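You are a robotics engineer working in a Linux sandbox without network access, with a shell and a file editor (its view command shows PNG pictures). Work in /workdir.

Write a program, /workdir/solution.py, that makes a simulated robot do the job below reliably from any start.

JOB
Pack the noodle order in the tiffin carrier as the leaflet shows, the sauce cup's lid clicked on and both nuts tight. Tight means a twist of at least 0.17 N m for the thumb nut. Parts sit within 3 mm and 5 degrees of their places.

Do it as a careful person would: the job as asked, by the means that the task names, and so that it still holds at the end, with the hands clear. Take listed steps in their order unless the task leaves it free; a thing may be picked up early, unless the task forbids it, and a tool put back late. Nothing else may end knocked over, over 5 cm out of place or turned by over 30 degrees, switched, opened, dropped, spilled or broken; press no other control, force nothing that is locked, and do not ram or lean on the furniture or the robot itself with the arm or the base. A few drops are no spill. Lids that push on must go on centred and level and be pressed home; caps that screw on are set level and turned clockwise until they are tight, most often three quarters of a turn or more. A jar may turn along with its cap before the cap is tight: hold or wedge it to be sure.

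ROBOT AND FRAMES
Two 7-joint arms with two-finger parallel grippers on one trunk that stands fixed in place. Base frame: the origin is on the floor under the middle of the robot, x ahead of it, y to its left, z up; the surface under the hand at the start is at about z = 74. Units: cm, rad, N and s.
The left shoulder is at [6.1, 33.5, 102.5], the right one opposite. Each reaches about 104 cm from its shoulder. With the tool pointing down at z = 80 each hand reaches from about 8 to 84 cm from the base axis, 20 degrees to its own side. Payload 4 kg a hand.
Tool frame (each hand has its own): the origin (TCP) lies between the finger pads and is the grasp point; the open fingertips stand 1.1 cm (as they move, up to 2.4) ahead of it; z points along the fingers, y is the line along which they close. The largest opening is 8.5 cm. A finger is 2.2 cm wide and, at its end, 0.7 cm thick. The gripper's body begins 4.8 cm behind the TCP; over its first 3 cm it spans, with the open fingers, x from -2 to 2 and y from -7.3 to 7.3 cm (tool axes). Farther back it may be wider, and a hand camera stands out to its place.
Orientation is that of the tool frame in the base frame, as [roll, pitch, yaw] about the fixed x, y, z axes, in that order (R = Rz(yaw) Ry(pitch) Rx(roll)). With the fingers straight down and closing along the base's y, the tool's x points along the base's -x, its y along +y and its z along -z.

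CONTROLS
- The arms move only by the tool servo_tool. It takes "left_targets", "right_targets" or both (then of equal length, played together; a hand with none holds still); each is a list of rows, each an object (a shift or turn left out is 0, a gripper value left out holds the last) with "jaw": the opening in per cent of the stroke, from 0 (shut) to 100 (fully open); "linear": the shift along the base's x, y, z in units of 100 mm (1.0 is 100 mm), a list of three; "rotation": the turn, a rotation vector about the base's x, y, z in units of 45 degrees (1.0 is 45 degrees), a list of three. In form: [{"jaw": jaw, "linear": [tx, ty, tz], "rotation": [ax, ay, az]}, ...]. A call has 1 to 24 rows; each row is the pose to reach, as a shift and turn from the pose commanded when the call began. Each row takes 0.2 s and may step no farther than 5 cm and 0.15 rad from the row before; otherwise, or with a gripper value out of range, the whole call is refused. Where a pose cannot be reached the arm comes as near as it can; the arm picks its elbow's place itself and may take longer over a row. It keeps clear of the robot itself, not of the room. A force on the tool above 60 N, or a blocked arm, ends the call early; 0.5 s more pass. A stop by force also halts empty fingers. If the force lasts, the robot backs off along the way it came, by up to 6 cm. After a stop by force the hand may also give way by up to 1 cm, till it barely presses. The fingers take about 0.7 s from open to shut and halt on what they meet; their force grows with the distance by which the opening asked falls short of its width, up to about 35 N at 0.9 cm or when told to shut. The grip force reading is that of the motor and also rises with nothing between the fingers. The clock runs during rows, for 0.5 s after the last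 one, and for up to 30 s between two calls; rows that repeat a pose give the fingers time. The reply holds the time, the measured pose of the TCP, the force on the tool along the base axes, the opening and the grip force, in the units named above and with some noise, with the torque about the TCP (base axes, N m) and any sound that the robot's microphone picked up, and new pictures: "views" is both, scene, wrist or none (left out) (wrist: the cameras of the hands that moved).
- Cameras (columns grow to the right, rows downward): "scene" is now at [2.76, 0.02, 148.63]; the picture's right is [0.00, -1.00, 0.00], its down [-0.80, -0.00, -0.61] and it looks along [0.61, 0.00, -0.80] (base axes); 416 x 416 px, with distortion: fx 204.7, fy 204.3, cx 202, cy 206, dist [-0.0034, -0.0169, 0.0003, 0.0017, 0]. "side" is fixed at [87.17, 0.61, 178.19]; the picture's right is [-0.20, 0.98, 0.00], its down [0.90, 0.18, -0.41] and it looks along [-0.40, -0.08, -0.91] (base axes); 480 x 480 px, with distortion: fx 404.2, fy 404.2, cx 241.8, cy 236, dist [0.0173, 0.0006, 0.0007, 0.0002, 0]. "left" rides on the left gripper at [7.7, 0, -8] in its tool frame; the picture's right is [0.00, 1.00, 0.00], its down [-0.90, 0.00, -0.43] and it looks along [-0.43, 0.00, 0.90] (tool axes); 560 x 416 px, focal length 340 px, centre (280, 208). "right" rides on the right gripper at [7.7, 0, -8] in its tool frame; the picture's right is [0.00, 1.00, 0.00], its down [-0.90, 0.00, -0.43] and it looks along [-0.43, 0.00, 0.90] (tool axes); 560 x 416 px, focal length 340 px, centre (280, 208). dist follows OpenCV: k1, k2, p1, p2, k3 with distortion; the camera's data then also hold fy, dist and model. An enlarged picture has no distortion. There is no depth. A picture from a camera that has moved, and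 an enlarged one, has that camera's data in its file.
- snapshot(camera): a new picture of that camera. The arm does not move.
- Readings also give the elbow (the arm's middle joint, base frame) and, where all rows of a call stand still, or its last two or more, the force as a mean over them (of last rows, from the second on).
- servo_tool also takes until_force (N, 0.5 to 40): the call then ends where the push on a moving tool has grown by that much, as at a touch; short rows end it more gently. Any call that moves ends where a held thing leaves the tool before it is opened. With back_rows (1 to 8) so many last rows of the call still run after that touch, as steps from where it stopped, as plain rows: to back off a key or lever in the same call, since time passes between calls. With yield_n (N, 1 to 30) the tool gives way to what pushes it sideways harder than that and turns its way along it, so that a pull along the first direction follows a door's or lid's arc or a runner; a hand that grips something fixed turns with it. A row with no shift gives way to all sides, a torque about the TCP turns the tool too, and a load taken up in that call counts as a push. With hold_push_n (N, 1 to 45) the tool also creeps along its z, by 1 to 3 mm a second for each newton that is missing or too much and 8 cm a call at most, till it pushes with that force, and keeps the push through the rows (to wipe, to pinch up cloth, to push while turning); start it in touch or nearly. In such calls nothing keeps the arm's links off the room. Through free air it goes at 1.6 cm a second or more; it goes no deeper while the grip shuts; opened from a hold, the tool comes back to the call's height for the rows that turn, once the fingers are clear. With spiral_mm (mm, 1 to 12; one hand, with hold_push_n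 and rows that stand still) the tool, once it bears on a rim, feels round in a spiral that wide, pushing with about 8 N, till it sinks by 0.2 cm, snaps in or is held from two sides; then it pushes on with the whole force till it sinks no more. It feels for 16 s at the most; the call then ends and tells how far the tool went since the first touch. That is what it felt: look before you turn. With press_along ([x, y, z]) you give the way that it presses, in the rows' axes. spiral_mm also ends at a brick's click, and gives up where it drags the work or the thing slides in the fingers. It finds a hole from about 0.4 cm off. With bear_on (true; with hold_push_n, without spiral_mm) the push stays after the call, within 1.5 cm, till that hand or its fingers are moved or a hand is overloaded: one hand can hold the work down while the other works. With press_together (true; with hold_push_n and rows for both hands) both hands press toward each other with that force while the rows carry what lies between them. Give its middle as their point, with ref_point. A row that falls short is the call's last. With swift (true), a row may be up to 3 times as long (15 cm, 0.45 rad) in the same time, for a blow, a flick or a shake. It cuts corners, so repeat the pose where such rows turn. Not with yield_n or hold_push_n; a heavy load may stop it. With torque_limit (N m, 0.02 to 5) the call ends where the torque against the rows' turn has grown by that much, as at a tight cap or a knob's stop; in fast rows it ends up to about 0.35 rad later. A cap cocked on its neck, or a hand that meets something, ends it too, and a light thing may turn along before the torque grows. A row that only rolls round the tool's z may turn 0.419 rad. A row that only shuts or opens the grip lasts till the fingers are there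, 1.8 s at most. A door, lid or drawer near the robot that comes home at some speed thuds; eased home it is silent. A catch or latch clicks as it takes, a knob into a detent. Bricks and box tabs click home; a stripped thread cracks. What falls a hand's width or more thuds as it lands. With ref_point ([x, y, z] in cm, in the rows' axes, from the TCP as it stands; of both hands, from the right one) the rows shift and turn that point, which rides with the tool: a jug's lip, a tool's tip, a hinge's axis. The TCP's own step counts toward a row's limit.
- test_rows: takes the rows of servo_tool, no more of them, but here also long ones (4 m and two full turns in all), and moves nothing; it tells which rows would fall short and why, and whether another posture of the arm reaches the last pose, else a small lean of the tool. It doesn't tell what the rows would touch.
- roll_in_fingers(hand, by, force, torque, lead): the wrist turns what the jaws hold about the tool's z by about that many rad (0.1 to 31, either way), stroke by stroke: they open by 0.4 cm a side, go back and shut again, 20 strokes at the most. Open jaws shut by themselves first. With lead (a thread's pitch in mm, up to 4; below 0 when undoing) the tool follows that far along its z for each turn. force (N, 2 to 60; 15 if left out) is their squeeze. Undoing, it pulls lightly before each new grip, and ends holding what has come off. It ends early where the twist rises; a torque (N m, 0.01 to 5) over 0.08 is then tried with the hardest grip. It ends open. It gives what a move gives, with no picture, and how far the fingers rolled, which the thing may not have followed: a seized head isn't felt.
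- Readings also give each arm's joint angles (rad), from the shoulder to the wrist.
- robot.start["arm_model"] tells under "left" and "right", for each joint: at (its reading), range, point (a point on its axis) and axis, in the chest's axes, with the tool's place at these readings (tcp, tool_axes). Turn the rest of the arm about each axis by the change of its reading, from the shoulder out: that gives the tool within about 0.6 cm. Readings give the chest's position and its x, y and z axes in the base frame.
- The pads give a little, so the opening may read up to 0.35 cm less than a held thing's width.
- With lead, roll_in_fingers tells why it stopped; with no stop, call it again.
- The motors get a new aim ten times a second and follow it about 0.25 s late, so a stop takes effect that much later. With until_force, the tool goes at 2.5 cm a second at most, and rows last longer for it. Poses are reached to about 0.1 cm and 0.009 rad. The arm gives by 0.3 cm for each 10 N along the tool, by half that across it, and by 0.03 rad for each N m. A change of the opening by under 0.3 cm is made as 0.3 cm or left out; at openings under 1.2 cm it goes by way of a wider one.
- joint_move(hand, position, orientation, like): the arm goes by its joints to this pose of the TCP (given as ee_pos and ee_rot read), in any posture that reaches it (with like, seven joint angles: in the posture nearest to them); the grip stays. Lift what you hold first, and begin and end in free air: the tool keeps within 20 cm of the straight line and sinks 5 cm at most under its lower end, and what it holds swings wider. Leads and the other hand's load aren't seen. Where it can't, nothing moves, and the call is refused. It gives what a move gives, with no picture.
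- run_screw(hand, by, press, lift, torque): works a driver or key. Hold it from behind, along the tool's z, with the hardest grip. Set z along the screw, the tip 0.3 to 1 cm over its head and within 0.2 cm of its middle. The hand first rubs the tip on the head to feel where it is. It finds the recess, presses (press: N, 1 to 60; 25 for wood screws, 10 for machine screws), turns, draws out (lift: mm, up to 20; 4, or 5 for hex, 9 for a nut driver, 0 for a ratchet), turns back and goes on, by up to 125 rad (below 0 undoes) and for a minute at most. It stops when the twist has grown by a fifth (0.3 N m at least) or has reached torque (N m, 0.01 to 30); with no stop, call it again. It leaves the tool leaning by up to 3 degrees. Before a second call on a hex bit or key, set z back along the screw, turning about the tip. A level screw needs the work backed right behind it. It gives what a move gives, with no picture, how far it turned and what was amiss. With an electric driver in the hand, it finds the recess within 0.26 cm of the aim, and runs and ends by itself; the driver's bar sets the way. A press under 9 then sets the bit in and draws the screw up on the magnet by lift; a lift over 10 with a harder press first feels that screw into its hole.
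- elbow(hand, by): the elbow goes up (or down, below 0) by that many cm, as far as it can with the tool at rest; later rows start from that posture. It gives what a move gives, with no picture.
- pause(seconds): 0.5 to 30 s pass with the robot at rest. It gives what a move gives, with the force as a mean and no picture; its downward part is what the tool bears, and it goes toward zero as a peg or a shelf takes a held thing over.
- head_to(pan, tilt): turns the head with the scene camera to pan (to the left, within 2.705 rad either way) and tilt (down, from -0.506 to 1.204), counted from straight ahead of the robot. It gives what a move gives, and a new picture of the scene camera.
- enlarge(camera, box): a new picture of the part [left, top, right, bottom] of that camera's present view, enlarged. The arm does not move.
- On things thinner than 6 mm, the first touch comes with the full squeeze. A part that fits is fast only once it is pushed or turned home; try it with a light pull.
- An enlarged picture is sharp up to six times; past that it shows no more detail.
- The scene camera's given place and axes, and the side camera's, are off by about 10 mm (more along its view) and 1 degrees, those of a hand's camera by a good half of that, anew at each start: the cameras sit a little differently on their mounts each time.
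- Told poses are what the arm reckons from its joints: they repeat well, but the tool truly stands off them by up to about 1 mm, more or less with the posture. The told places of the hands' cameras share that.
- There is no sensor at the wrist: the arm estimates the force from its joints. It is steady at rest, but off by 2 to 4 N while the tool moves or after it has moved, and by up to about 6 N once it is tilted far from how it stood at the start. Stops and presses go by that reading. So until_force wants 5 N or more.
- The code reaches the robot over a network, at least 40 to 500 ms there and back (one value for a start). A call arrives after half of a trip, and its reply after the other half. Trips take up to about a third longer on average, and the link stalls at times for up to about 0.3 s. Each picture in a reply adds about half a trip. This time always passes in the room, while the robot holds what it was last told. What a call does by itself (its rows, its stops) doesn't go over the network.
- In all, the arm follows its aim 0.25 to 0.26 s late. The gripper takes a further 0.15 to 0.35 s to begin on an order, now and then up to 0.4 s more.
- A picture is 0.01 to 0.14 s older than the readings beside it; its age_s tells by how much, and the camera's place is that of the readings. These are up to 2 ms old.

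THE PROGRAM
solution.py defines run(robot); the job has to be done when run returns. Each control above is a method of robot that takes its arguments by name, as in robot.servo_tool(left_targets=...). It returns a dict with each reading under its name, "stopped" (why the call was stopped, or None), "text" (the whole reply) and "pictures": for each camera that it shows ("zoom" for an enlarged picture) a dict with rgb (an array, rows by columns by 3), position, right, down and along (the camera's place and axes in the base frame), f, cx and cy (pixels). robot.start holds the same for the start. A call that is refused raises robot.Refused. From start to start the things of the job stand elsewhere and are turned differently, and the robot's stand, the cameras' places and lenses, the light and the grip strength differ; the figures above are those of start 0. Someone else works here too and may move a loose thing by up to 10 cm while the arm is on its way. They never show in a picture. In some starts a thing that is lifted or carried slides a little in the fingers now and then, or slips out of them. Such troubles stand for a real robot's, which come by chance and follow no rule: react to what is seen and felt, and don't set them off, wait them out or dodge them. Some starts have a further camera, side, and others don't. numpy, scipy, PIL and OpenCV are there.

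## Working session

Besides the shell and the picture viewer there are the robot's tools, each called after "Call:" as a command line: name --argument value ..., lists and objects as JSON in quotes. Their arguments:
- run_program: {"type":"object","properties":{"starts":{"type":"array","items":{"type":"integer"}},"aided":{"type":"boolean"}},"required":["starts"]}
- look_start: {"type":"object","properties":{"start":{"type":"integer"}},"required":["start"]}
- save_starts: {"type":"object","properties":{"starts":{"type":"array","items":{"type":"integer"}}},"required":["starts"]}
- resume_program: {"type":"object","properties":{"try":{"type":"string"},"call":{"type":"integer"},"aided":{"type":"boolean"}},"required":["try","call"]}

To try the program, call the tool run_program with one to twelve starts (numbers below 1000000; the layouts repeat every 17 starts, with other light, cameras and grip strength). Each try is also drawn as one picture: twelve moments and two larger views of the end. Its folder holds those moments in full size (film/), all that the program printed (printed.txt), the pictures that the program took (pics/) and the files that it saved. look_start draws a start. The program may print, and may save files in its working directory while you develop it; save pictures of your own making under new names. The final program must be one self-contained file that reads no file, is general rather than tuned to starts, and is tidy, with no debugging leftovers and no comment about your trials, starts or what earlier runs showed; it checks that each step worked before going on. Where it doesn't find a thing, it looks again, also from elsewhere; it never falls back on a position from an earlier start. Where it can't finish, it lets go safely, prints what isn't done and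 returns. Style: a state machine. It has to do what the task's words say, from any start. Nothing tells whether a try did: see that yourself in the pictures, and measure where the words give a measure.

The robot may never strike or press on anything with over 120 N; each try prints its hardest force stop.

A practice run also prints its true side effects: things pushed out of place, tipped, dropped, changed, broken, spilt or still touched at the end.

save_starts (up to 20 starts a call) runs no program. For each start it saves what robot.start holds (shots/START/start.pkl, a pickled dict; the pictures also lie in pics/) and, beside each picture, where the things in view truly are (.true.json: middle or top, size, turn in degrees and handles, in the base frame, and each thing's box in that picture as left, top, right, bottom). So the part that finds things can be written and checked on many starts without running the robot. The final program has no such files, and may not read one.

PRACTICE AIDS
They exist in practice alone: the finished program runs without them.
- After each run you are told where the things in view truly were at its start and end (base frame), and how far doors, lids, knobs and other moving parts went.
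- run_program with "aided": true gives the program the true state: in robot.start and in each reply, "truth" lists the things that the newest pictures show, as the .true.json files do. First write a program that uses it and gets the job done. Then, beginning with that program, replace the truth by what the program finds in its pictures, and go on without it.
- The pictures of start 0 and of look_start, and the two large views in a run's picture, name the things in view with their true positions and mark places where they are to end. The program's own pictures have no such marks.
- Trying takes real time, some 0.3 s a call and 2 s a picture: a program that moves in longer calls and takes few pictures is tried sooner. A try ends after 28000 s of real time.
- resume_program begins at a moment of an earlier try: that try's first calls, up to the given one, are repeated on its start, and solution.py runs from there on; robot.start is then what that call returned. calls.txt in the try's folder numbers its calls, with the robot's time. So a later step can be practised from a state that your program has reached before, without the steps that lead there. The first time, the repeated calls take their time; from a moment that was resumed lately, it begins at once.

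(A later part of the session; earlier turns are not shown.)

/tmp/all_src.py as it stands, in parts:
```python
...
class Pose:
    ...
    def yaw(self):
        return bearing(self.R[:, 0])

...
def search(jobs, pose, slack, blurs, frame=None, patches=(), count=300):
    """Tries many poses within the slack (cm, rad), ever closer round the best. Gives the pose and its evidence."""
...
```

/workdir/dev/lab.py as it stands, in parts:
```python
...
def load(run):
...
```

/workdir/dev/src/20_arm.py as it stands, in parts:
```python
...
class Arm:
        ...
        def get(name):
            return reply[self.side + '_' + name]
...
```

```bash
cd /workdir/dev/src; cat 60_plan.py; cat 50_find.py; cat ../tl.py; cat ../lg.sh
```

```text
# ---------------------------------------------------------------- ways to hold the parts

ALL_ROUND = np.arange(24) * TURN / 24
EITHER_WAY = (0.0, math.pi)
PITCHES = (0.0, 0.35, -0.35, 0.55, -0.55, 0.75, -0.75)


class Grip:
    """A pose of the tool in a part's axes, in which the fingertips reach down to a given point."""

    def __init__(self, point, width, yaw=0.0, pitch=0.0, packs=True):
        axes = rz(yaw) @ DOWN @ turned([0, pitch, 0])
        tip = vec(-0.65 * np.sign(pitch), 0, tips_ahead(width))
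        self.pose = Pose(vec(*point) + 0.45 * abs(math.sin(pitch)) * UP - axes @ tip, axes)
        self.packs = packs
        self.effort = abs(pitch) * (5 if pitch > 0 else 9)      # a low camera sees the part badly

    def rolled(self, angle, height):
        """This grip, swung about a level bar that runs along the part at this height."""
        self.pose = Pose(height * UP, turned([angle, 0, 0])) @ self.pose.up(-height)
        self.effort += 5 * abs(angle)
        return self


class Hold:
    """How a kind of part is held: its width in the fingers, the opening asked, its grips, and how it may slide."""

    def __init__(self, width, squeeze, grips, play):
        self.width, self.squeeze, self.grips, self.play = width, squeeze, grips, vec(*play)
        self.narrow, self.wide = width + 0.95, width + 2.3

    def fits(self, arm):
        """Whether the fingers have the part between them."""
        return max(0.12, self.width - 0.45) < arm.opening < self.width + 0.45 and arm.grip_force > 1.2

    def close(self, arm):
        """Shuts the fingers on the part, in small steps on one that is delicate. Tells whether they hold it."""
        if not self.squeeze:
            arm.grip(0)
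            return self.fits(arm)
        for opening in (self.squeeze, self.squeeze - 0.17):
            arm.grip(opening + 0.94, opening + 0.63, opening + 0.32, opening)
            if self.fits(arm):
                return True
        return False


def round_hold(width, squeeze, tips, steepest=0.0):
    grips = [Grip((0, 0, tips), width, 0, pitch, abs(pitch) <= steepest) for pitch in PITCHES]
    return Hold(width, squeeze, grips, (0.3, 0.05, 0.2, 0.01, 0.04, 0))


HOLDS = {
    FRAME: Hold(0.58, 0, [Grip((ROD_X, 0, 14.8), 0.58, s * math.pi / 2, pitch) for pitch in PITCHES[:3] for s in SIDES],
                (0, 0, 0.2, 0.02, 0.04, 0.05)),
    TIN: Hold(0.48, 0, [Grip(5.16 * heading(math.pi / 2 + off) + 2 * UP, 0.48, off + flip, pitch, not (off or pitch))
                        for pitch in PITCHES for off in (0, 0.45, -0.45, 0.9, -0.9) for flip in EITHER_WAY],
              (0.03, 0.02, 0.3, 0.006, 0.04, 0.05)),
    SKEWER: Hold(2.6, 2.48, [Grip((0, 0, 0.95), 2.56, s * 0.32, pitch, not pitch) for pitch in PITCHES for s in SIDES],
                 (0.3, 0.08, 0.2, 0, 0.05, 0.05)),
    HANDLE: Hold(1.57, 0, [Grip((0, 0, 4.4), 1.57, 0, pitch, abs(pitch) < 0.4) for pitch in PITCHES]
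                 + [Grip((0, 0, 4.4), 1.57, packs=abs(roll) < 0.4).rolled(roll, GRIP_AXIS) for roll in PITCHES[1:5]],
                 (0.3, 0.04, 0.2, 0.03, 0.04, 0.01)),
    NEST: round_hold(5.15, 5.04, 1.0), CUP: round_hold(4.8, 4.5, 1.1), CAP: round_hold(5.47, 5.2, 0.2),
    LID: round_hold(2.03, 0, 1.15, 0.35), NUT: round_hold(2.35, 0, 0.3),
}


# ---------------------------------------------------------------- room to move

ENTRY = TABLE + ROD_TOP + 1.3        # the height at which a part passes over the rods


class Body:
    """The room that a hand takes up, with what it carries."""

    def __init__(self, opening, load=None, held=None):
        self.solids = [(gripper_hull(opening), Pose((0, 0, 0)))] + ([(load.hull, held)] if load else [])

    def gap(self, pose, points):
        return min(gap(hull, pose @ offset, points) for hull, offset in self.solids)

    def lowest(self, pose):
        return min(lowest(hull, pose @ offset) for hull, offset in self.solids)


def route(arm, goal, body, points, floor):
    """Rows that lead up, across with the body above the floor, and down to the goal."""

    def climb(pose, extra, inward):
        """The highest pose in reach above this one, and the nearest one from which to cross."""
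        height = pose.p[2] + max(0.0, floor + extra - body.lowest(pose))
        while pose.p[2] < height - 0.01 and arm.stretch(pose.up(1)) > 0.5:
            pose = pose.at_height(min(height, pose.p[2] + 1))
        inwards = -heading(bearing(arm.wrist_of(pose)))
        options = [pose.at_height(height).moved(by * inwards) for by in range(inward, 30)]
        return pose, next((option for option in options if arm.stretch(option) > 0.3), options[0])

    def passable(rows, wanted):
        return all(arm.stretch(row) > -0.2 for row in rows) and all(body.gap(row, points) > wanted for row in rows)

    if norm((goal.p - arm.pose.p)[:2]) < 6 and abs(arm.wound_yaw(goal) - arm.yaw_now()) < 0.4:
        if passable(arm.path([goal], 1.0), min(1.5, body.gap(arm.pose, points), body.gap(goal, points)) - 0.2):
            return arm.path([goal], 2.0)
    for extra, inward in ((0, 0), (3, 0), (0, 10), (7, 0), (4, 12), (0, 20), (9, 12), (9, 22), (16, 12)):
        (top, start), (over, end) = climb(arm.pose, extra, inward), climb(goal, extra, inward)
        goals = [top, start, end, over, goal]
        wanted = min(1.2, body.gap(top, points) - 0.1, body.gap(over, points) - 0.1)
        crossing = arm.path(goals[:4], 2.0, unwind=end)[len(arm.path(goals[:1], 2.0)) - 1:]
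        if passable(crossing, wanted):
            return arm.path(goals, unwind=end)
    raise Setback('the %s arm has no free way' % arm.side)


def viewpoints(arm, target, distance, points):
    """Poses from which the camera has the target in the middle of its picture, each with its awkwardness."""
    body, found = Body(STROKE), []
    for pitch, yaw in itertools.product((0, 0.25, -0.25, 0.5, -0.5), ALL_ROUND):
        axes = rz(yaw) @ DOWN @ turned([0, pitch, 0])
        pose = Pose(target - axes @ CAMERA(vec(0, 0, distance)), axes)
        if arm.margin(pose) > 1.5 and arm.sign * pose.p[1] > FAR_SIDE and body.gap(pose, points) > 3:
            found.append((pose, 4 * abs(pitch) + 0.3 * abs(arm.wound_yaw(pose) - arm.yaw_now())))
    return found


# ---------------------------------------------------------------- planning a carry

def hover_height(shape, grip, opening):
    """How far above its grip the open hand just clears the part."""
    return shape.height + 0.8 - lowest(finger_hull(opening)[[0, 5]], grip.pose)


class Plan:
    """An arm takes a part that lies at start, by a grip and with an opening, and brings it to target."""

    def __init__(self, arm, part, grip, opening, start, target, packs):
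        self.arm, self.part, self.grip, self.opening = arm, part, grip, opening
        self.start, self.target, self.packs = start, target, packs
        self.hold = HOLDS[part.shape]


class Planner:
    """Works out how a part is best carried."""

    def __init__(self, arms, scene, part, failures):
        self.scene, self.part, self.hold, self.failures = scene, part, HOLDS[part.shape], failures
        self.points = scene.points(part)
        self.spins = [upright((0, 0, 0), yaw) for yaw in (ALL_ROUND if part.shape.round else EITHER_WAY)]
        self.holders = list(itertools.product(arms, self.hold.grips))
        self.hulls = {opening: gripper_hull(opening) for opening in (self.hold.wide, self.hold.narrow)}
        self.takes = self.takes_at(part.pose, self.holders)

    def cost(self, arm, tool, rise, opening, least_gap):
        """What speaks against coming down to this pose from so much higher."""
        margin = min(arm.margin(tool), arm.margin(tool.up(rise)))
        if margin < 0.8 or arm.sign * tool.p[1] < FAR_SIDE or lowest(self.hulls[opening], tool) < TABLE + 0.1:
            return math.inf
        room = gap(self.hulls[opening], tool, self.points)
        if room < least_gap:
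            return math.inf
        failures = sum(arm is failed and norm(pose.p - tool.p) < 4 and np.trace(pose.R.T @ tool.R) > 2.8
                       for failed, pose in self.failures)
        return (0.4 * max(0, 3 - margin) + 0.8 * max(0, 2 - room) + 0.05 * max(0, -arm.sign * tool.p[1])
                + 0.15 * abs(arm.wound_yaw(tool) - math.pi) + 0.7 * (opening == self.hold.narrow)
                + 3 * self.hidden(tool.up(rise)(CAMERA.p), tool.p) + 1.5 * failures)

    def hidden(self, eye, target):
        """How much of the view from the eye to the target is blocked, from 0 to 1."""
        along = (self.points - eye) @ (target - eye) / norm(target - eye) ** 2
        apart = np.linalg.norm(self.points - eye - along[:, None] * (target - eye), axis=1)
        return min(1.0, np.sum((along > 0) & (along < 0.8) & (apart < 0.8 + 1.7 * along)) / 8)

    def ways(self, pose, holders, rise, openings, least_gap):
        """For each arm and grip that can get there: the cost, the part's pose as they face it, and the opening."""
        ways = {}
        for arm, grip in holders:
            best = min(((self.cost(arm, pose @ spin @ grip.pose, rise(grip), opening, least_gap), pose @ spin, opening)
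                        for spin in self.spins for opening in openings), key=lambda way: way[0])
            if best[0] < math.inf:
                ways[arm, grip] = best
        return ways

    def takes_at(self, pose, holders):
        return self.ways(pose, holders, lambda grip: hover_height(self.part.shape, grip, self.hold.wide),
                         (self.hold.wide, self.hold.narrow), 0.3)

    def carry(self, takes, places, packs):
        """The cheapest plan that joins one of the takes to one of the places."""
        holders = [holder for holder in takes if holder in places]
        if not holders:
            return None
        arm, grip = best = min(holders, key=lambda holder: takes[holder][0] + places[holder][0] + holder[1].effort)
        return Plan(arm, self.part, grip, takes[best][2], takes[best][1], places[best][1], packs)

    def set_down(self, spot):
        return self.carry(self.takes, self.ways(spot, self.takes, lambda grip: 3, [self.hold.narrow], 0.8), False)

    def pack(self, target, at_once=True):
        """The plan that packs the part, or else one that lays it where it can be taken to be packed."""
        places = self.ways(target, [(arm, grip) for arm, grip in self.holders if grip.packs],
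                           lambda grip: ENTRY - target.p[2], [self.hold.narrow], 0.1)
        plan = self.carry(self.takes, places, True) if at_once else None
        if plan or not places or not self.takes:
            return plan
        crews = [{arm for arm, _ in ways} for ways in (places, self.takes)]
        spots = [pose for pose in table_grid(72, 45, 1.5, self.part.shape.yaws[::5])
                 if all(any(arm.spare(pose.p + 10 * UP) > 3 for arm in crew) for crew in crews)]
        spots = [(0.04 * (norm(pose.p - self.part.pose.p) + norm(pose.p - target.p)) - min(room, 6), pose)
                 for pose, room in zip(spots, self.scene.rooms(self.part, spots)) if room > 1.5]
        for _, spot in sorted(spots, key=lambda entry: entry[0])[:40]:
            plan = self.takes_at(spot, places) and self.set_down(spot)
            if plan:
                return plan
        return None


def table_grid(depth, width, spacing, yaws):
    return [upright((x, y, TABLE), yaw) for x in np.arange(38, depth, spacing)
            for y in np.arange(-width, width, spacing) for yaw in yaws]


class Stations:
    """Rates the places where the frame might stand while it is packed."""

    def __init__(self, arms, scene):
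        self.arms, self.scene = arms, scene
        self.points = scene.points(scene.frame, scene.tins[0])
        self.fingers = finger_hull(HOLDS[TIN].narrow)
        self.shares = vec(*(np.mean([arm.sign * part.pose.p[1] > 0 for part in scene.known()]) for arm in arms))

    def rating(self, pose, least):
        """How well the arms get at a frame that stands so, or None where they have less to spare than this."""
        askew = wrap(pose.yaw - math.pi / 2, math.pi)
        pose = upright(pose.p, math.pi / 2 + askew)
        first_tin = pose @ HOLDS[TIN].grips[0].pose.up(BASE_TOP)
        spots = pose([(ROD_X, 0, 23.3), (-ROD_X, 0, 23.3), (0, 0, 27.5), (0, 5.2, 25)])
        spare = np.array([[arm.spare(spot) for spot in spots] for arm in self.arms])
        needed = min(spare[0, 0], spare[1, 1], spare[:, 2].max())
        if needed < least or abs(askew) > rad(32):
            return None
        room = gap(self.fingers, first_tin, self.points)
        if room < least - 0.4:
            return None
        return min(needed, 2.5) + min(room, 1.5) + float(self.shares @ np.clip(spare, 0, 2).sum(1)) - abs(askew)

    def suits(self):
        return self.rating(self.scene.frame.pose, 0.85) is not None

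    def plan(self, failures):
        """The plan that sets the frame at the best of them."""
        frame = self.scene.frame
        rated = [(self.rating(pose, 1.1), pose) for pose in table_grid(68, 12, 0.7, np.radians((75, 90, 105)))]
        rated = [(rating, pose) for rating, pose in rated if rating is not None]
        rooms = self.scene.rooms(frame, [pose for _, pose in rated])
        stations = [(rating + 2 * min(room, 1.5) + 0.4 * min(room, 5) - 0.03 * norm(pose.p - frame.pose.p), pose)
                    for (rating, pose), room in zip(rated, rooms) if room > 0.7]
        planner = Planner(self.arms, self.scene, frame, failures)
        plans = (planner.set_down(pose) for _, pose in sorted(stations, key=lambda entry: -entry[0])[:40])
        return next(filter(None, plans), None)


# ---------------------------------------------------------------- finding things

CONVINCING = 0.3         # the least evidence on which a thing counts as seen


def worth_trying(shape, views, cells):
    """At which of these places on the table the views show the shape's ring, or the colour of its middle."""
    if shape.cue is not None:
        jobs = [(lambda eye: shape.cue, view) for view in views]
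        score = evidence(jobs, upright((0, 0, 0)), np.c_[cells, 0 * cells], 0.4)
        return score > max(0.15, 0.4 * score.max())
    spots, colour = shape.patches[0]
    likeness, shown = sum(view.likeness(colour, view.project(cells + spots.mean(0))[None])[:, 0] for view in views)
    return likeness > 0.3 * shown + 0.1


def candidates(shape, views, low, high, count):
    """The poses between two corners of the table in which the views bear the shape out best, with their evidence."""
    spacing = max(0.6, shape.radius / 12)
    xs, ys = (np.arange(a, b, spacing) for a, b in zip(low[:2], high[:2]))
    cells = np.array([(x, y, TABLE) for x in xs for y in ys])
    kept = np.ones(len(cells), bool) if shape is LEAFLET else worth_trying(shape, views, cells)
    if not kept.any():
        return []
    sketch = shape.outline(vec(0.1, 0.1, 60))
    sketch = sketch[::math.ceil(len(sketch) / 45)]
    jobs, steps = [(lambda eye: sketch, view) for view in views], np.c_[cells, 0 * cells][kept]
    scores = np.zeros((len(shape.yaws), len(cells)))
    scores[:, kept] = [evidence(jobs, upright((0, 0, 0), yaw), steps, 0.75 * spacing, patches=shape.patches)
                       for yaw in shape.yaws]
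    score = scores.max(0).reshape(len(xs), len(ys))
    peaks = np.flatnonzero((score == cv2.dilate(score, np.ones((7, 7)))) & (score > max(0.02, 0.25 * score.max())))
    found = []
    for peak in sorted(peaks, key=lambda k: -score.flat[k])[:count]:
        pose = upright(cells[peak], shape.yaws[scores[:, peak].argmax()])
        jobs = [(shape.outline, view) for view in views]
        found.append(search(jobs, pose, shape.slack, (0.4, 0.3, 0.25, 0.2), pose, shape.patches, 120))
    return sorted(found, key=lambda entry: -entry[1])


def wall_colour(pose, views):
    """The colour of the outer wall of a tin at this pose."""
    votes = {'green': 0.0, 'yellow': 0.0, 'red': 0.0}
    wall = np.vstack([ring((0, 0, z), 5.28, 36)[:, :3] for z in (1.5, 2.5, 3.5)])
    for view in views:
        facing = (unit(pose.inv()(view.camera.p) - wall)[:, :2] * wall[:, :2]).sum(1) / 5.28
        for colour in votes:
            likeness = view.likeness(colour, view.project(pose(wall))[None])[0, 0]
            votes[colour] += float(likeness @ np.maximum(facing - 0.15, 0))
    return max(votes, key=votes.get) if max(votes.values()) > 0.3 else 'unknown'


def overlap(one, other):
    """Whether two parts would stand in each other."""
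    if BOARD in (one.shape, other.shape):
        return False
    return any(gap(a.shape.hull, a.pose, b.pose(b.shape.hull[:1, :3])) < 0 or gap(a.shape.hull, a.pose, b.points()) < -0.7
               for a, b in ((one, other), (other, one)))


def identify(shape, parts, views, others, low, high):
    """For each of these parts of one shape the pose at which the views show it, clear of the others, or None."""
    found, poses = [], []
    for pose, score in candidates(shape, views, low, high, 4 + len(parts)):
        twin = Part('', shape, pose)
        clash = any(overlap(twin, part) for part in others + found)
        dbg('   candidate', parts[0].name, pose, '%.2f' % score, 'clash' * clash)  #D
        if score > CONVINCING and not clash:
            found.append(twin)
    for part in parts:
        matches = [twin for twin in found if shape is not TIN or wall_colour(twin.pose, views) in part.name]
        poses.append(matches[0].pose if matches else None)
        found = [twin for twin in found if twin not in matches[:1]]
    return poses
# compact view of the tighten phase
import re,sys
for s in sys.argv[1:]:
    print('=====',s);on=False;last=None
    for l in open('/workdir/runs/%s/log.txt'%s):
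        if '== TIGHTEN' in l: on=True
        if not on: continue
        c=l.split()[0]
        if '== TIGHTEN' in l or 'SETBACK' in l: print(c,' '.join(l.split()[2:6]))
        m=re.search(r'TRUTH tiffin frame (\[.*?\]) (\S+) (\S+)',l)
        if m and m.groups()!=last: print(c,'  frame',*m.groups());last=m.groups()
        m=re.search(r' ([lr]) (\w+) +(\[.*?\]) yaw (\S+) .*F \[(.*?)\].*op (\S+)',l)
        if m:
            F=[float(x) for x in m.group(5).split()]
            if max(map(abs,F))>6 or 'heard' in l: print(c,'    ',m.group(1),m.group(3),m.group(4),F,m.group(6),*re.findall('heard: [a-z, ]*',l))
#!/bin/bash
# lg.sh run from to [grep]
awk -v a=$2 -v b=$3 '$1>=a && $1<=b' /workdir/runs/$1/log.txt | sed -E 's/q467.*sw [-0-9]*//; s/([0-9]\.[0-9]{3})[0-9]+/\1/g; s/ +/ /g; s/\[ /[/g; s/ \]/]/g; s/^ ?([0-9]+) [0-9.]+/\1/; s/stopped in row ([0-9]+) \([a-z]+ hand\):/S\1/; s/the torque grew by the amount asked.*/TQ/; s/ wall [0-9]+//; s/ servo//' | grep -v '== CHOOSE\|== PLAN' | grep -E "${4:-.}" | if [ -z "$L" ]; then sed -E 's/ lean \[[^]]*\]//; s/ Tz [-0-9.]+//'; else cat; fi | cut -c1-${W:-190}
```

```bash
cd /workdir; cat > dev/tw.py <<'E'
# twist stops per stroke
import re,sys
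for s in sys.argv[1:]:
    print('=====',s);on=False;yaw={};cur=[];out=[]
    def flush():
        global out
        if out: print('   ',' '.join(out)); out=[]
    for l in open('/workdir/runs/%s/log.txt'%s):
        if '== TIGHTEN' in l: on=True
        if not on: continue
        c=l.split()[0]
        if '== TIGHTEN' in l or 'SETBACK' in l: flush(); print(c,' '.join(l.split()[2:9]))
        m=re.search(r'match (\S+) <(\S+) (\S+) (\S+) yaw',l)
        if m and float(m.group(4))>90: out.append('|%.2f'%(float(m.group(4))-90))
        m=re.search(r' ([lr]) (\w+) +(\[.*?\]) yaw (\S+) .*F \[(.*?)\] Tz (\S+) op (\S+)',l)
        if m:
            y=float(m.group(4));d=(yaw.get(m.group(1),y)-y+180)%360-180;yaw[m.group(1)]=y
            if 'torque grew' in l: out.append('%d'%round(d))
            elif d>2 and float(m.group(7))<2.6 : out.append('(%d)'%round(d))
    flush()
E
python3 dev/tw.py 031_start35 031_start36 031_start42 031_start51 031_start43 031_start46 031_start48 031_start49
```

```text
===== 031_start35
309 == TIGHTEN first nut wall 618
    |2.61 |2.62 |2.61 (89) |2.60 |2.60 87 |2.59 (90) |2.54 (89) |2.52 31 (59) |2.49 (90) |2.47 (89) |2.45 (89) |2.42 72 (16) |2.53 |2.59
378 SETBACK the frame is not where it
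389 == TIGHTEN first nut wall 887
    |2.38 |2.40 (89) |2.36 (89) |2.34 (89) |2.32 44 (46) |2.28 (90) |2.27 (90) |2.22 8 (80) |2.20
449 == TIGHTEN second nut wall 1075
    |2.68 |2.70 |2.66 (89) |2.62 (90) |2.61 (89) |2.60 (90) |2.58 |2.58 (89) |2.53 (90) |2.49 (90) |2.47 (89) |2.45 (89) |2.53 |2.56 (89) |2.54 |2.54
522 SETBACK the frame is not where it
533 == TIGHTEN second nut wall 1417
    |2.42 |2.41 |2.40 (89) |2.40 (90) |2.36 (89) |2.31 (90) |2.31 (90) |2.29 |2.29 (90) |2.24 (89) |2.22 (89) |2.22 (89) |2.21 |2.33
598 SETBACK the frame is not where it
610 == TIGHTEN second nut wall 1756
612 SETBACK the frame is not where it
620 == TIGHTEN second nut wall 1780
    |2.21 |2.19 (89) |2.15 (90) |2.10 (89) |2.12 |2.12 (89) |2.09 (89) |2.03 (89) |2.04 44 2 2 3 2 1 3
679 == TIGHTEN first nut wall 2080
    |2.23 |2.23 (89) |2.20 (90) |2.19 (89) |2.16 48 6 9 (25) |2.13 8 (81) |2.12 (89) |2.08 8 11 9 16 (46) |2.04 8 10 6 36 2 7 1 1 2
===== 031_start36
391 == TIGHTEN first nut wall 738
    |2.62 |2.60 |2.62 |2.62 37 (55) |2.59 (90) |2.58 (89) |2.55 (89) |2.54 (89) |2.48 (89) |2.46 |2.46 (90) |2.42 (89) |2.41 (89) |2.37 |2.49
458 SETBACK the frame is not where it
469 == TIGHTEN first nut wall 973
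    |2.38 |2.33 |2.39 (89) |2.37 (89) |2.36 |2.36 (90) |2.31 (89) |2.28 (90) |2.28 |2.28 (90) |2.26 (90) |2.22 (89) |2.19
533 == TIGHTEN second nut wall 1181
    |2.62 |2.67 |2.63 (89) |2.60 (89) |2.57 (89) |2.53 (89) |2.53 (90) |2.50 (90) |2.46 (89) |2.41 (89) |2.39 (89) |2.37 |2.38
599 SETBACK the frame is not where it
610 == TIGHTEN second nut wall 1496
    |2.39 |2.40 |2.39 14 (76) |2.35 (89) |2.33 (90) |2.32 (89) |2.28 (90) |2.28 (89) |2.24 (89) |2.20 (89) |2.17 (89) |2.14 (89) |2.06 |1.99
683 SETBACK the frame is not where it
694 == TIGHTEN second nut wall 1837
    |2.15 |2.16 |2.16 (89) |2.13 (89) |2.07 (89) |2.07 (90) |2.07 |2.08 (89) |2.03 (90) |1.99 (89) |1.97 29 37 4 (20) |2.00 51 4 8 2 4 4 3 4 3 4 |2.06 |2.16
772 SETBACK the frame is not where it
783 == TIGHTEN second nut wall 2329
    |1.94 |1.91 15 3 2 4 2 2 2
807 == TIGHTEN first nut wall 2415
    |2.17 |2.21 |2.21 (90) |2.19 |2.19 (89) |2.14 (89) |2.11 74 10 |2.10 8 2 3 1 1 1
===== 031_start42
339 == TIGHTEN first nut wall 680
    |2.48 |2.53 |2.58 (89) |2.57 (89) |2.52 (90) |2.48 (89) |2.45 (90) |2.46 51 (38) |2.39 (89) |2.39 (90) |2.38 (90) |2.40 |2.49
406 SETBACK the frame is not where it
416 == TIGHTEN first nut wall 919
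    |2.31 |2.34 |2.34 (90) |2.32 87 |2.29 (89) |2.27 (90) |2.26 56 (34) |2.22 (89) |2.20 18 (72) |2.17
474 == TIGHTEN second nut wall 1113
    |2.55 |2.65 |2.58 |2.58 (90) |2.59 |2.59 (89) |2.58 |2.58 (89) |2.55 |2.55 (89) |2.49 |2.49 (89) |2.48 |2.48 (90) |2.45 |2.45 (89) |2.44 |2.44 (90) |2.42 (89) |2.41 |2.47
541 SETBACK the frame is not where it
552 == TIGHTEN second nut wall 1448
    |2.37 |2.36 |2.36 20 6 (63) |2.37 (89) |2.32 |2.32 (90) |2.28 (89) |2.27 |2.27 (89) |2.25 (89) |2.24 |2.24 (90) |2.24 |2.24 (89) |2.19 |2.19 (89) |2.27 |2.28
622 SETBACK the frame is not where it
633 == TIGHTEN second nut wall 1780
    |2.18 |2.18 |2.19 (90) |2.14 |2.14 (89) |2.15 |2.15 (89) |2.12 |2.12 (90) |2.06 |2.06 (90) |2.05 (89) |2.03 |2.03 (89) |2.01 26 2 2 3 2 3 2 2 2
702 == TIGHTEN first nut wall 2134
    |2.17 |2.17 (90) |2.13 (89) |2.14 47 (42) |2.10 17 (72) |2.10 50 (38) |2.04 31 3 2 1
===== 031_start51
439 == TIGHTEN first nut wall 923
    |2.58 |2.56 |2.57 (89) |2.57 (89) |2.54 (89) |2.48 (89) |2.48 (90) |2.45 (89) |2.42 (89) |2.41 (89) |2.46 (89) |2.50 |2.54
505 SETBACK the frame is not where it
515 == TIGHTEN first nut wall 1154
    |2.36 |2.37 (89) |2.32 27 (64) |2.29 (89) |2.27 (89) |2.26 (89) |2.22 (90) |2.20
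566 == TIGHTEN second nut wall 1336
    |2.59 |2.61 |2.61 (89) |2.62 |2.62 11 (80) |2.58 |2.58 12 (76) |2.56 (89) |2.54 (90) |2.50 (89) |2.48 (90) |2.46 (89) |2.44 (90) |2.45 |2.49
635 SETBACK the frame is not where it
647 == TIGHTEN second nut wall 1654
    |2.41 |2.41 66 (25) |2.39 (89) |2.34 (89) |2.31 (89) |2.31 82 (8) |2.28 (89) |2.22 (89) |2.24 (89) |2.23 38 (51) |2.19 (90) |2.14 |2.09
724 SETBACK the frame is not where it
736 == TIGHTEN second nut wall 2084
    |2.14 |2.16 (89) |2.13 (89) |2.12 12 (76) |2.07 (90) |2.07 (90) |2.05 (89) |2.01 60 7 3 11 1 2 |1.99 9 2 2 2
807 == TIGHTEN first nut wall 2496
    |2.18 |2.22 |2.23 (89) |2.19 19 (72) |2.18 |2.18 (89) |2.12 (89) |2.11 |2.11 51 (38) |2.08 (89) |2.07 51 4 13 3 10 1 (7) |2.03 4 2 3 5 2 7 1 11 3 3 2 2 2
===== 031_start43
337 == TIGHTEN first nut wall 624
    |2.60 |2.67 (89) |2.62 (89) |2.59 (89) |2.58 (89) |2.56 (89) |2.53 (90) |2.53 (89) |2.49 (89) |2.53 (89) |2.60 |2.63
403 SETBACK the frame is not where it
414 == TIGHTEN first nut wall 873
    |2.49 |2.44 (89) |2.40 (89) |2.39 (90) |2.37 (90) |2.33 (90) |2.30 (89) |2.29 12 (77) |2.26 (90) |2.23 (89) |2.20 |2.19
483 == TIGHTEN second nut wall 1123
    |2.61 |2.70 |2.69 |2.69 (90) |2.68 |2.69 10 (81) |2.63 6 (85) |2.63 |2.63 35 (55) |2.62 20 67 |2.58 (90) |2.54 8 (81) |2.51 |2.51 (89) |2.50 |2.50 (89) |2.42 |2.33
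555 SETBACK the frame is not where it
567 == TIGHTEN second nut wall 1465
    |2.43 |2.43 |2.43 (89) |2.46 (90) |2.43 |2.43 (90) |2.41 |2.41 30 35 (25) |2.36 (89) |2.31 (89) |2.32 (89) |2.29 16 (72) |2.25 |2.25 (90) |2.23 |2.24 (89) |2.16 |2.13
644 SETBACK the frame is not where it
656 == TIGHTEN second nut wall 1821
    |2.17 |2.20 |2.20 (89) |2.19 |2.19 (90) |2.18 (90) |2.12 16 (72) |2.12 (90) |2.13 |2.13 (89) |2.05 43 (46) |2.01 |2.01 (89) |2.07 6 4 13 50 2 6 6 |2.17 |2.25
732 SETBACK the frame is not where it
745 == TIGHTEN second nut wall 2331
    |2.02 |2.02 |2.00 11 5 3 8 3 10 3 3 2 3
774 == TIGHTEN first nut wall 2443
    |2.23 |2.26 |2.20 36 0 0 0
===== 031_start46
379 == TIGHTEN first nut wall 784
    |2.67 |2.67 (89) |2.68 (90) |2.65 16 (72) |2.62 (89) |2.58 (89) |2.57 (89) |2.53 (89) |2.52 (89) |2.57 (89) |2.66 |2.77
446 SETBACK the frame is not where it
457 == TIGHTEN first nut wall 1038
    |2.46 |2.47 (89) |2.45 (89) |2.45 (90) |2.41 (89) |2.38 (90) |2.36 (89) |2.33 (89) |2.28 (90) |2.28 (90) |2.26 |2.41
524 SETBACK the frame is not where it
535 == TIGHTEN first nut wall 1344
    |2.20 |2.25 (89) |2.23 (89) |2.21 (90) |2.20
569 == TIGHTEN second nut wall 1481
    |2.59 |2.59 39 (51) |2.60 (90) |2.59 (89) |2.53 (89) |2.53 (90) |2.47 |2.47 (89) |2.53 |2.54 (89) |2.43 (89) |2.40 (90) |2.37 |2.31
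637 SETBACK the frame is not where it
649 == TIGHTEN second nut wall 1790
    |2.39 |2.38 (89) |2.36 (89) |2.35 (89) |2.30 (89) |2.27 (89) |2.29 (90) |2.22 (89) |2.20 (90) |2.19 (90) |2.23 |2.30
714 SETBACK the frame is not where it
726 == TIGHTEN second nut wall 2216
    |2.17 |2.17 (89) |2.14 (90) |2.08 (89) |2.11 |2.12 (89) |2.07 |2.07 (89) |2.07 (90) |2.02 65 2 2 2
782 == TIGHTEN first nut wall 2546
    |2.11 |2.19 (90) |2.14 6 (85) |2.12 24 3 15 18 3 7 4 (16) |2.11 24 8 2 4 2 4 0 0 2
===== 031_start48
399 == TIGHTEN first nut wall 858
    |2.58 |2.62 |2.59 |2.59 (90) |2.58 (89) |2.56 (90) |2.56 |2.56 (89) |2.54 (90) |2.46 80 (8) |2.45 (89) |2.43 (89) |2.37 (89) |2.37 |2.37
467 SETBACK the frame is not where it
478 == TIGHTEN first nut wall 1130
    |2.37 |2.40 (89) |2.35 (89) |2.32 (89) |2.31 (89) |2.26 |2.29 15 (76) |2.23 (90) |2.24 59 (29) |2.21 (89) |2.17
544 == TIGHTEN second nut wall 1409
    |2.61 |2.63 (89) |2.62 54 (34) |2.59 (89) |2.56 (90) |2.55 34 (55) |2.52 (89) |2.48 (89) |2.49 35 (55) |2.42 (89) |2.41 |2.41
614 SETBACK the frame is not where it
626 == TIGHTEN second nut wall 1701
    |2.40 |2.41 (89) |2.36 (89) |2.36 (89) |2.34 (89) |2.32 (89) |2.30 (89) |2.25 (90) |2.23 24 (68) |2.21 36 (55) |2.18 |2.18 (89) |2.12 |2.09
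699 SETBACK the frame is not where it
709 == TIGHTEN second nut wall 2131
    |2.18 |2.15 (90) |2.12 (89) |2.10 39 (50) |2.10 (89) |2.08 (89) |2.06 (89) |2.03 81 (7) |2.01 (89) |2.04 (89) |2.12 |2.16
776 SETBACK the frame is not where it
786 == TIGHTEN second nut wall 2583
    |2.01 |1.98 |1.92 18 3 2 4 6 16 3 31 2 |1.94 18 (72) |1.93 3 20 (68) |1.95 8 2 29 5 35 2 1 4 |1.94 4 2 1 1
848 == TIGHTEN first nut wall 2869
    |2.12 |2.15 |2.16 (89) |2.15 (89) |2.08 14 74 |2.10 4 54 1 6 2 2 (20) |2.09 |2.09 27 0 0 33 1 1 1
===== 031_start49
347 == TIGHTEN first nut wall 714
    |2.59 |2.60 |2.60 (89) |2.59 |2.59 (89) |2.55 |2.55 (89) |2.52 |2.52 43 (46) |2.49 |2.49 (89) |2.49 |2.49 (89) |2.46 |2.46 (89) |2.44 |2.44 (89) |2.46 (89) |2.51 |2.58
415 SETBACK the frame is not where it
426 == TIGHTEN first nut wall 964
    |2.37 |2.37 |2.37 (89) |2.37 |2.37 (89) |2.33 |2.33 (89) |2.30 |2.30 (89) |2.28 |2.28 (90) |2.24 |2.24 (90) |2.24 |2.24 (89) |2.21 |2.21 (89) |2.18 |2.18
490 == TIGHTEN second nut wall 1206
    |2.65 |2.67 (89) |2.65 (89) |2.66 (90) |2.59 (90) |2.57 (89) |2.52 (90) |2.53 (90) |2.51 (90) |2.49 (90) |2.53 |2.54
557 SETBACK the frame is not where it
568 == TIGHTEN second nut wall 1537
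    |2.49 |2.45 28 (64) |2.43 (90) |2.40 (89) |2.37 (89) |2.33 (89) |2.31 |2.31 (89) |2.29 (90) |2.29 (90) |2.26 (89) |2.28 |2.48
634 SETBACK the frame is not where it
646 == TIGHTEN second nut wall 1837
    |2.24 |2.22 (90) |2.21 (89) |2.18 (89) |2.16 (89) |2.13 (89) |2.08 (89) |2.09 (89) |2.04 (89) |2.05 60 15 (16) |2.04 |2.10
713 SETBACK the frame is not where it
724 == TIGHTEN second nut wall 2328
    |2.03 |1.99 56 (33) |1.98 12 8 18 4 5 2 (42) |1.97 43 2 1 1
763 == TIGHTEN first nut wall 2542
    |2.17 |2.16 |2.16 (90) |2.17 |2.17 (89) |2.14 |2.14 70 (21) |2.10 |2.10 54 8 1 1 1
```

```bash
cd /workdir; ls runs/031_start48 runs/031_start48/film; cat runs/031_start48/printed.txt; tail -5 runs/031_start48/calls.txt | cut -c1-300
```

```text
runs/031_start48:
calls.txt
film
film.png
log.txt
pics
printed.txt
solution.py
states.pkl
views.pkl

runs/031_start48/film:
00_0s.png
01_46s.png
02_91s.png
03_191s.png
04_300s.png
05_420s.png
06_648s.png
07_845s.png
08_1043s.png
09_1291s.png
10_1507s.png
11_1815s.png
TIGHTEN: the frame is not where it was
TIGHTEN: the frame is not where it was
TIGHTEN: the frame is not where it was
TIGHTEN: the frame is not where it was
The order is packed and both nuts are tight.
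903 1805.0 s servo_tool
904 1806.3 s servo_tool
905 1809.1 s servo_tool
906 1811.0 s servo_tool
907 1814.7 s servo_tool
```

```bash
cd /workdir/dev; cat lab.py | head -60; cat > /tmp/a.py <<'E'
import pickle,sys
def views(run):
    f=open('/workdir/runs/%s/views.pkl'%run,'rb')
    while True:
        try: yield pickle.load(f)
        except EOFError: return
for run in sys.argv[1:]:
    print(run);last={}
    for v in views(run):
        if not v['tag'].startswith(('TIGHTEN','RECOVER','FIND')) or v['call']<390: continue
        for t in v['truth'] or []:
            if t['name'] in('noodle nest','chilli sauce cup','meatball skewer','cup lid'):
                k=(tuple(t['centre']),t['yaw'])
                if last.get(t['name'])!=k: print(v['call'],t['name'],k); last[t['name']]=k
    print([t['name'] for t in v['truth']])
E
python3 /tmp/a.py 031_start48 | tail -40
```

```text
# offline access to the sources: from lab import *
import glob,pickle,os,sys
_src=''.join(open(f).read() for f in sorted(glob.glob('/workdir/dev/src/*.py')) if '05_debug' not in f)
QUIET=[False]
def dbg(*a):
    if not QUIET[0]: print(*a)
_TAG=['']
def _truth(*a): pass
open('/tmp/all_src.py','w').write(_src)
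exec(compile(_src,'/tmp/all_src.py','exec'))
np.set_printoptions(precision=3,suppress=True,linewidth=170)
def load(run):
    path=glob.glob('/workdir/runs/%s*/views.pkl'%run)[0] if not os.path.exists(run) else run
    out=[]
    with open(path,'rb') as f:
        while True:
            try: d=pickle.load(f)
            except EOFError: break
            v=View(dict(rgb=cv2.imdecode(d['png'],1),f=d['f'],cx=d['c'][0]+.5,cy=d['c'][1]+.5),Pose(*d['tool']),Pose(*d['mount']) if 'mount' in d else CAMERA)
            v.opening=d['opening']
            if d['tag']!='pads': v.cover(finger_hull(v.opening),v.tool)
            v.call,v.tag,v.side,v.truth=d['call'],d['tag'],d['side'],d['truth'];out.append(v)
    return out
def overlay(view,items,sc=1,own=False,gamma=1):
    im=cv2.resize(view.rgb[...,::-1].copy(),None,fx=sc,fy=sc,interpolation=cv2.INTER_CUBIC)
    if gamma!=1: im=(255*(im/255.)**gamma).astype('uint8')
    if own: im[cv2.resize(view.clear,None,fx=sc,fy=sc)<.5,2]=110
    for outline,pose in items:
        t=Trace(outline,pose,view,.05)
        for p,pol in zip(t.pixels,t.polarity):
            cv2.circle(im,tuple((((p+.5)*sc-.5)*16).astype(int)),14,{0:(255,0,255),1:(0,255,0),-1:(255,255,0)}[int(pol)],-1,cv2.LINE_AA,4)
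    cv2.putText(im,'%s %s'%(getattr(view,'call',''),getattr(view,'tag','')),(3,14),0,.45,(0,255,255),1)
    return im
def sheet(ims,cols=3,out='/workdir/pics/m.png',sc=1):
    ims=list(ims);h=max(i.shape[0] for i in ims);w=max(i.shape[1] for i in ims)
    M=np.zeros((-(-len(ims)//cols)*h,cols*w,3),np.uint8)
    for k,i in enumerate(ims): M[k//cols*h:k//cols*h+i.shape[0],k%cols*w:k%cols*w+i.shape[1]]=i
    cv2.imwrite(out,cv2.resize(M,None,fx=sc,fy=sc,interpolation=cv2.INTER_AREA))
def view_from(d):
    v=View(dict(rgb=cv2.imdecode(d['png'],1),f=d['f'],cx=d['c'][0]+.5,cy=d['c'][1]+.5),Pose(*d['tool']),Pose(*d['mount']))
    v.opening=d['opening']; v.cover(finger_hull(v.opening),v.tool)
    v.call,v.tag,v.side,v.truth,v.run=d['call'],d['tag'],d['side'],d['truth'],d.get('run'); return v
def true_of(v,name):
    t=[t for t in v.truth or [] if t['name']==name]
    return t[0] if t else None
774 chilli sauce cup ((61.8, -7.1, 86.5), -16.0)
774 cup lid ((61.8, -7.1, 87.8), -54.0)
809 meatball skewer ((61.6, -7.4, 76.8), -104.0)
809 noodle nest ((62.7, -5.6, 81.8), 126.0)
809 chilli sauce cup ((62.8, -6.0, 86.5), -20.0)
809 cup lid ((62.8, -6.0, 87.9), -58.0)
811 cup lid ((62.8, -6.0, 87.8), -58.0)
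816 meatball skewer ((61.7, -7.3, 76.8), -104.0)
816 noodle nest ((62.8, -5.7, 81.8), 126.0)
816 chilli sauce cup ((62.8, -6.0, 86.5), -21.0)
816 cup lid ((62.8, -6.0, 87.9), -59.0)
818 meatball skewer ((61.7, -7.2, 76.8), -104.0)
818 chilli sauce cup ((62.9, -6.0, 86.5), -21.0)
818 cup lid ((62.9, -6.0, 87.9), -59.0)
824 meatball skewer ((61.8, -7.2, 76.8), -104.0)
824 noodle nest ((62.9, -5.7, 81.8), 126.0)
826 meatball skewer ((61.7, -7.2, 76.8), -103.0)
826 chilli sauce cup ((62.8, -6.0, 86.5), -21.0)
826 cup lid ((62.8, -6.0, 87.9), -59.0)
837 meatball skewer ((61.8, -7.2, 76.8), -103.0)
837 noodle nest ((62.9, -5.6, 81.8), 126.0)
837 chilli sauce cup ((62.9, -5.9, 86.5), -21.0)
837 cup lid ((62.9, -5.9, 87.9), -59.0)
839 meatball skewer ((61.8, -7.2, 76.8), -102.0)
852 meatball skewer ((61.9, -7.1, 76.8), -102.0)
866 meatball skewer ((62.0, -7.1, 76.8), -102.0)
866 noodle nest ((63.0, -5.5, 81.8), 126.0)
866 cup lid ((62.9, -5.9, 87.9), -60.0)
872 meatball skewer ((62.1, -7.2, 76.8), -101.0)
872 noodle nest ((63.0, -5.6, 81.8), 126.0)
872 chilli sauce cup ((63.0, -5.9, 86.5), -22.0)
872 cup lid ((63.0, -5.9, 87.9), -60.0)
879 meatball skewer ((62.2, -7.2, 76.8), -100.0)
879 noodle nest ((63.0, -5.6, 81.8), 127.0)
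879 chilli sauce cup ((63.0, -6.0, 86.5), -22.0)
879 cup lid ((63.0, -6.0, 87.8), -60.0)
891 meatball skewer ((62.2, -7.2, 76.8), -99.0)
891 noodle nest ((63.0, -5.6, 81.8), 128.0)
891 chilli sauce cup ((63.0, -6.0, 86.5), -21.0)
['tiffin frame', 'green tin', 'yellow tin', 'red tin', 'meatball skewer', 'noodle nest', 'chilli sauce cup', 'tiffin lid', 'carrying handle', 'cup lid', 'thumb nut', 'thumb nut', 'leaflet', 'serving board']
```

```bash
cd /workdir/dev; cat > ct.py <<'E'
# contents timeline relative to the frame
import pickle,sys,math
def views(run):
    f=open('/workdir/runs/%s/views.pkl'%run,'rb')
    while True:
        try: yield pickle.load(f)
        except EOFError: return
for run in sys.argv[1:]:
    print(run);last=None;prev=0;on=False
    for v in views(run):
        on=on or v['tag'].startswith('CHECK tiffin lid')
        if not on: continue
        T={t['name']:t for t in v['truth'] or []}
        if not all(k in T for k in('tiffin frame','noodle nest','chilli sauce cup','meatball skewer')): continue
        f=T['tiffin frame']
        k=[T[n]['centre'][i]-f['centre'][i] for n in('meatball skewer','noodle nest','chilli sauce cup') for i in(0,1)]
        if last is None or max(abs(a-b) for a,b in zip(k,last))>.16:
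            print(' ',prev,'-',v['call'],v['tag'][:14],'frame',f['centre'][:2],f['yaw'],f['tilt'],'|',' '.join('%.1f'%x for x in k),'sk yaw',T['meatball skewer']['yaw']); last=k
        prev=v['call']
E
python3 ct.py 031_start{35,36,37,39,42,51,43,46,48,49}
```

```text
031_start35
  0 - 239 CHECK tiffin l frame [61.9, -5.2] -93.0 0 | 0.0 0.0 0.0 -0.1 0.1 0.0 sk yaw -93.0
031_start36
  0 - 318 CHECK tiffin l frame [65.3, -6.9] -73.0 0 | -0.1 0.0 0.0 0.0 0.1 0.0 sk yaw 107.0
031_start37
  0 - 241 CHECK tiffin l frame [58.2, -2.8] -104.0 0 | 0.1 0.0 -0.1 0.1 0.1 -0.1 sk yaw 75.0
031_start39
  0 - 324 CHECK tiffin l frame [62.5, -6.5] -90.0 0 | 0.0 0.1 0.0 0.1 0.0 0.0 sk yaw -90.0
  364 - 371 CHECK first nu frame [62.5, -6.4] -90.0 0 | 0.0 0.1 0.0 0.0 0.0 -0.2 sk yaw -90.0
031_start42
  0 - 271 CHECK tiffin l frame [56.5, 5.0] 107.0 0 | -0.2 0.1 -0.1 -0.1 0.2 -0.1 sk yaw 107.0
031_start51
  0 - 368 CHECK tiffin l frame [58.5, 0.1] -87.0 0 | 0.2 0.0 0.0 0.0 0.0 -0.1 sk yaw 93.0
031_start43
  0 - 274 CHECK tiffin l frame [60.0, 1.7] 108.0 0 | -0.1 0.0 -0.1 0.0 0.1 0.0 sk yaw 107.0
  720 - 730 TIGHTEN second frame [60.1, 1.7] 108.0 0 | 0.0 0.1 0.0 0.9 0.2 0.3 sk yaw 107.0
  759 - 778 TIGHTEN first  frame [60.1, 1.7] 107.0 0 | 0.0 0.2 0.2 2.5 0.5 1.1 sk yaw 107.0
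031_start46
  0 - 292 CHECK tiffin l frame [62.5, -6.6] 91.0 0 | 0.2 0.0 -0.1 0.0 0.1 0.1 sk yaw -89.0
  808 - 819 TIGHTEN first  frame [62.5, -6.6] 90.0 0 | 0.2 0.0 0.3 0.1 0.5 0.1 sk yaw -90.0
031_start48
  0 - 314 CHECK tiffin l frame [61.2, -7.6] -101.0 0 | 0.0 0.0 -0.2 0.1 0.0 0.1 sk yaw -102.0
  770 - 774 TIGHTEN second frame [61.3, -7.7] -104.0 0 | 0.1 0.1 0.5 1.1 0.5 0.6 sk yaw -104.0
  797 - 809 TIGHTEN second frame [61.4, -7.7] -106.0 0 | 0.2 0.3 1.3 2.1 1.4 1.7 sk yaw -104.0
  816 - 818 TIGHTEN second frame [61.4, -7.7] -107.0 0 | 0.3 0.5 1.4 2.0 1.5 1.7 sk yaw -104.0
  839 - 852 TIGHTEN first  frame [61.4, -7.6] -107.0 0 | 0.5 0.5 1.5 2.0 1.5 1.7 sk yaw -102.0
  868 - 872 TIGHTEN first  frame [61.4, -7.6] -107.0 0 | 0.7 0.4 1.6 2.0 1.6 1.7 sk yaw -101.0
031_start49
  0 - 267 CHECK tiffin l frame [57.9, -1.6] 88.0 0 | -0.1 -0.1 0.0 -0.1 0.1 -0.1 sk yaw 87.0
  735 - 740 TIGHTEN second frame [57.9, -1.6] 87.0 0 | -0.1 0.0 0.3 0.3 0.3 0.2 sk yaw 86.0
  742 - 752 TIGHTEN second frame [58.0, -1.6] 86.0 0 | 0.0 0.1 0.8 1.5 0.8 0.8 sk yaw 85.0
  754 - 767 TIGHTEN first  frame [58.0, -1.5] 84.0 0 | 0.0 0.2 1.0 2.2 1.1 1.3 sk yaw 84.0
  777 - 781 TIGHTEN first  frame [58.0, -1.4] 84.0 0 | 0.1 0.3 1.1 2.1 1.4 1.7 sk yaw 85.0
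  789 - 794 TIGHTEN first  frame [58.0, -1.4] 84.0 0 | 0.3 0.4 1.3 2.0 1.6 1.6 sk yaw 86.0
```

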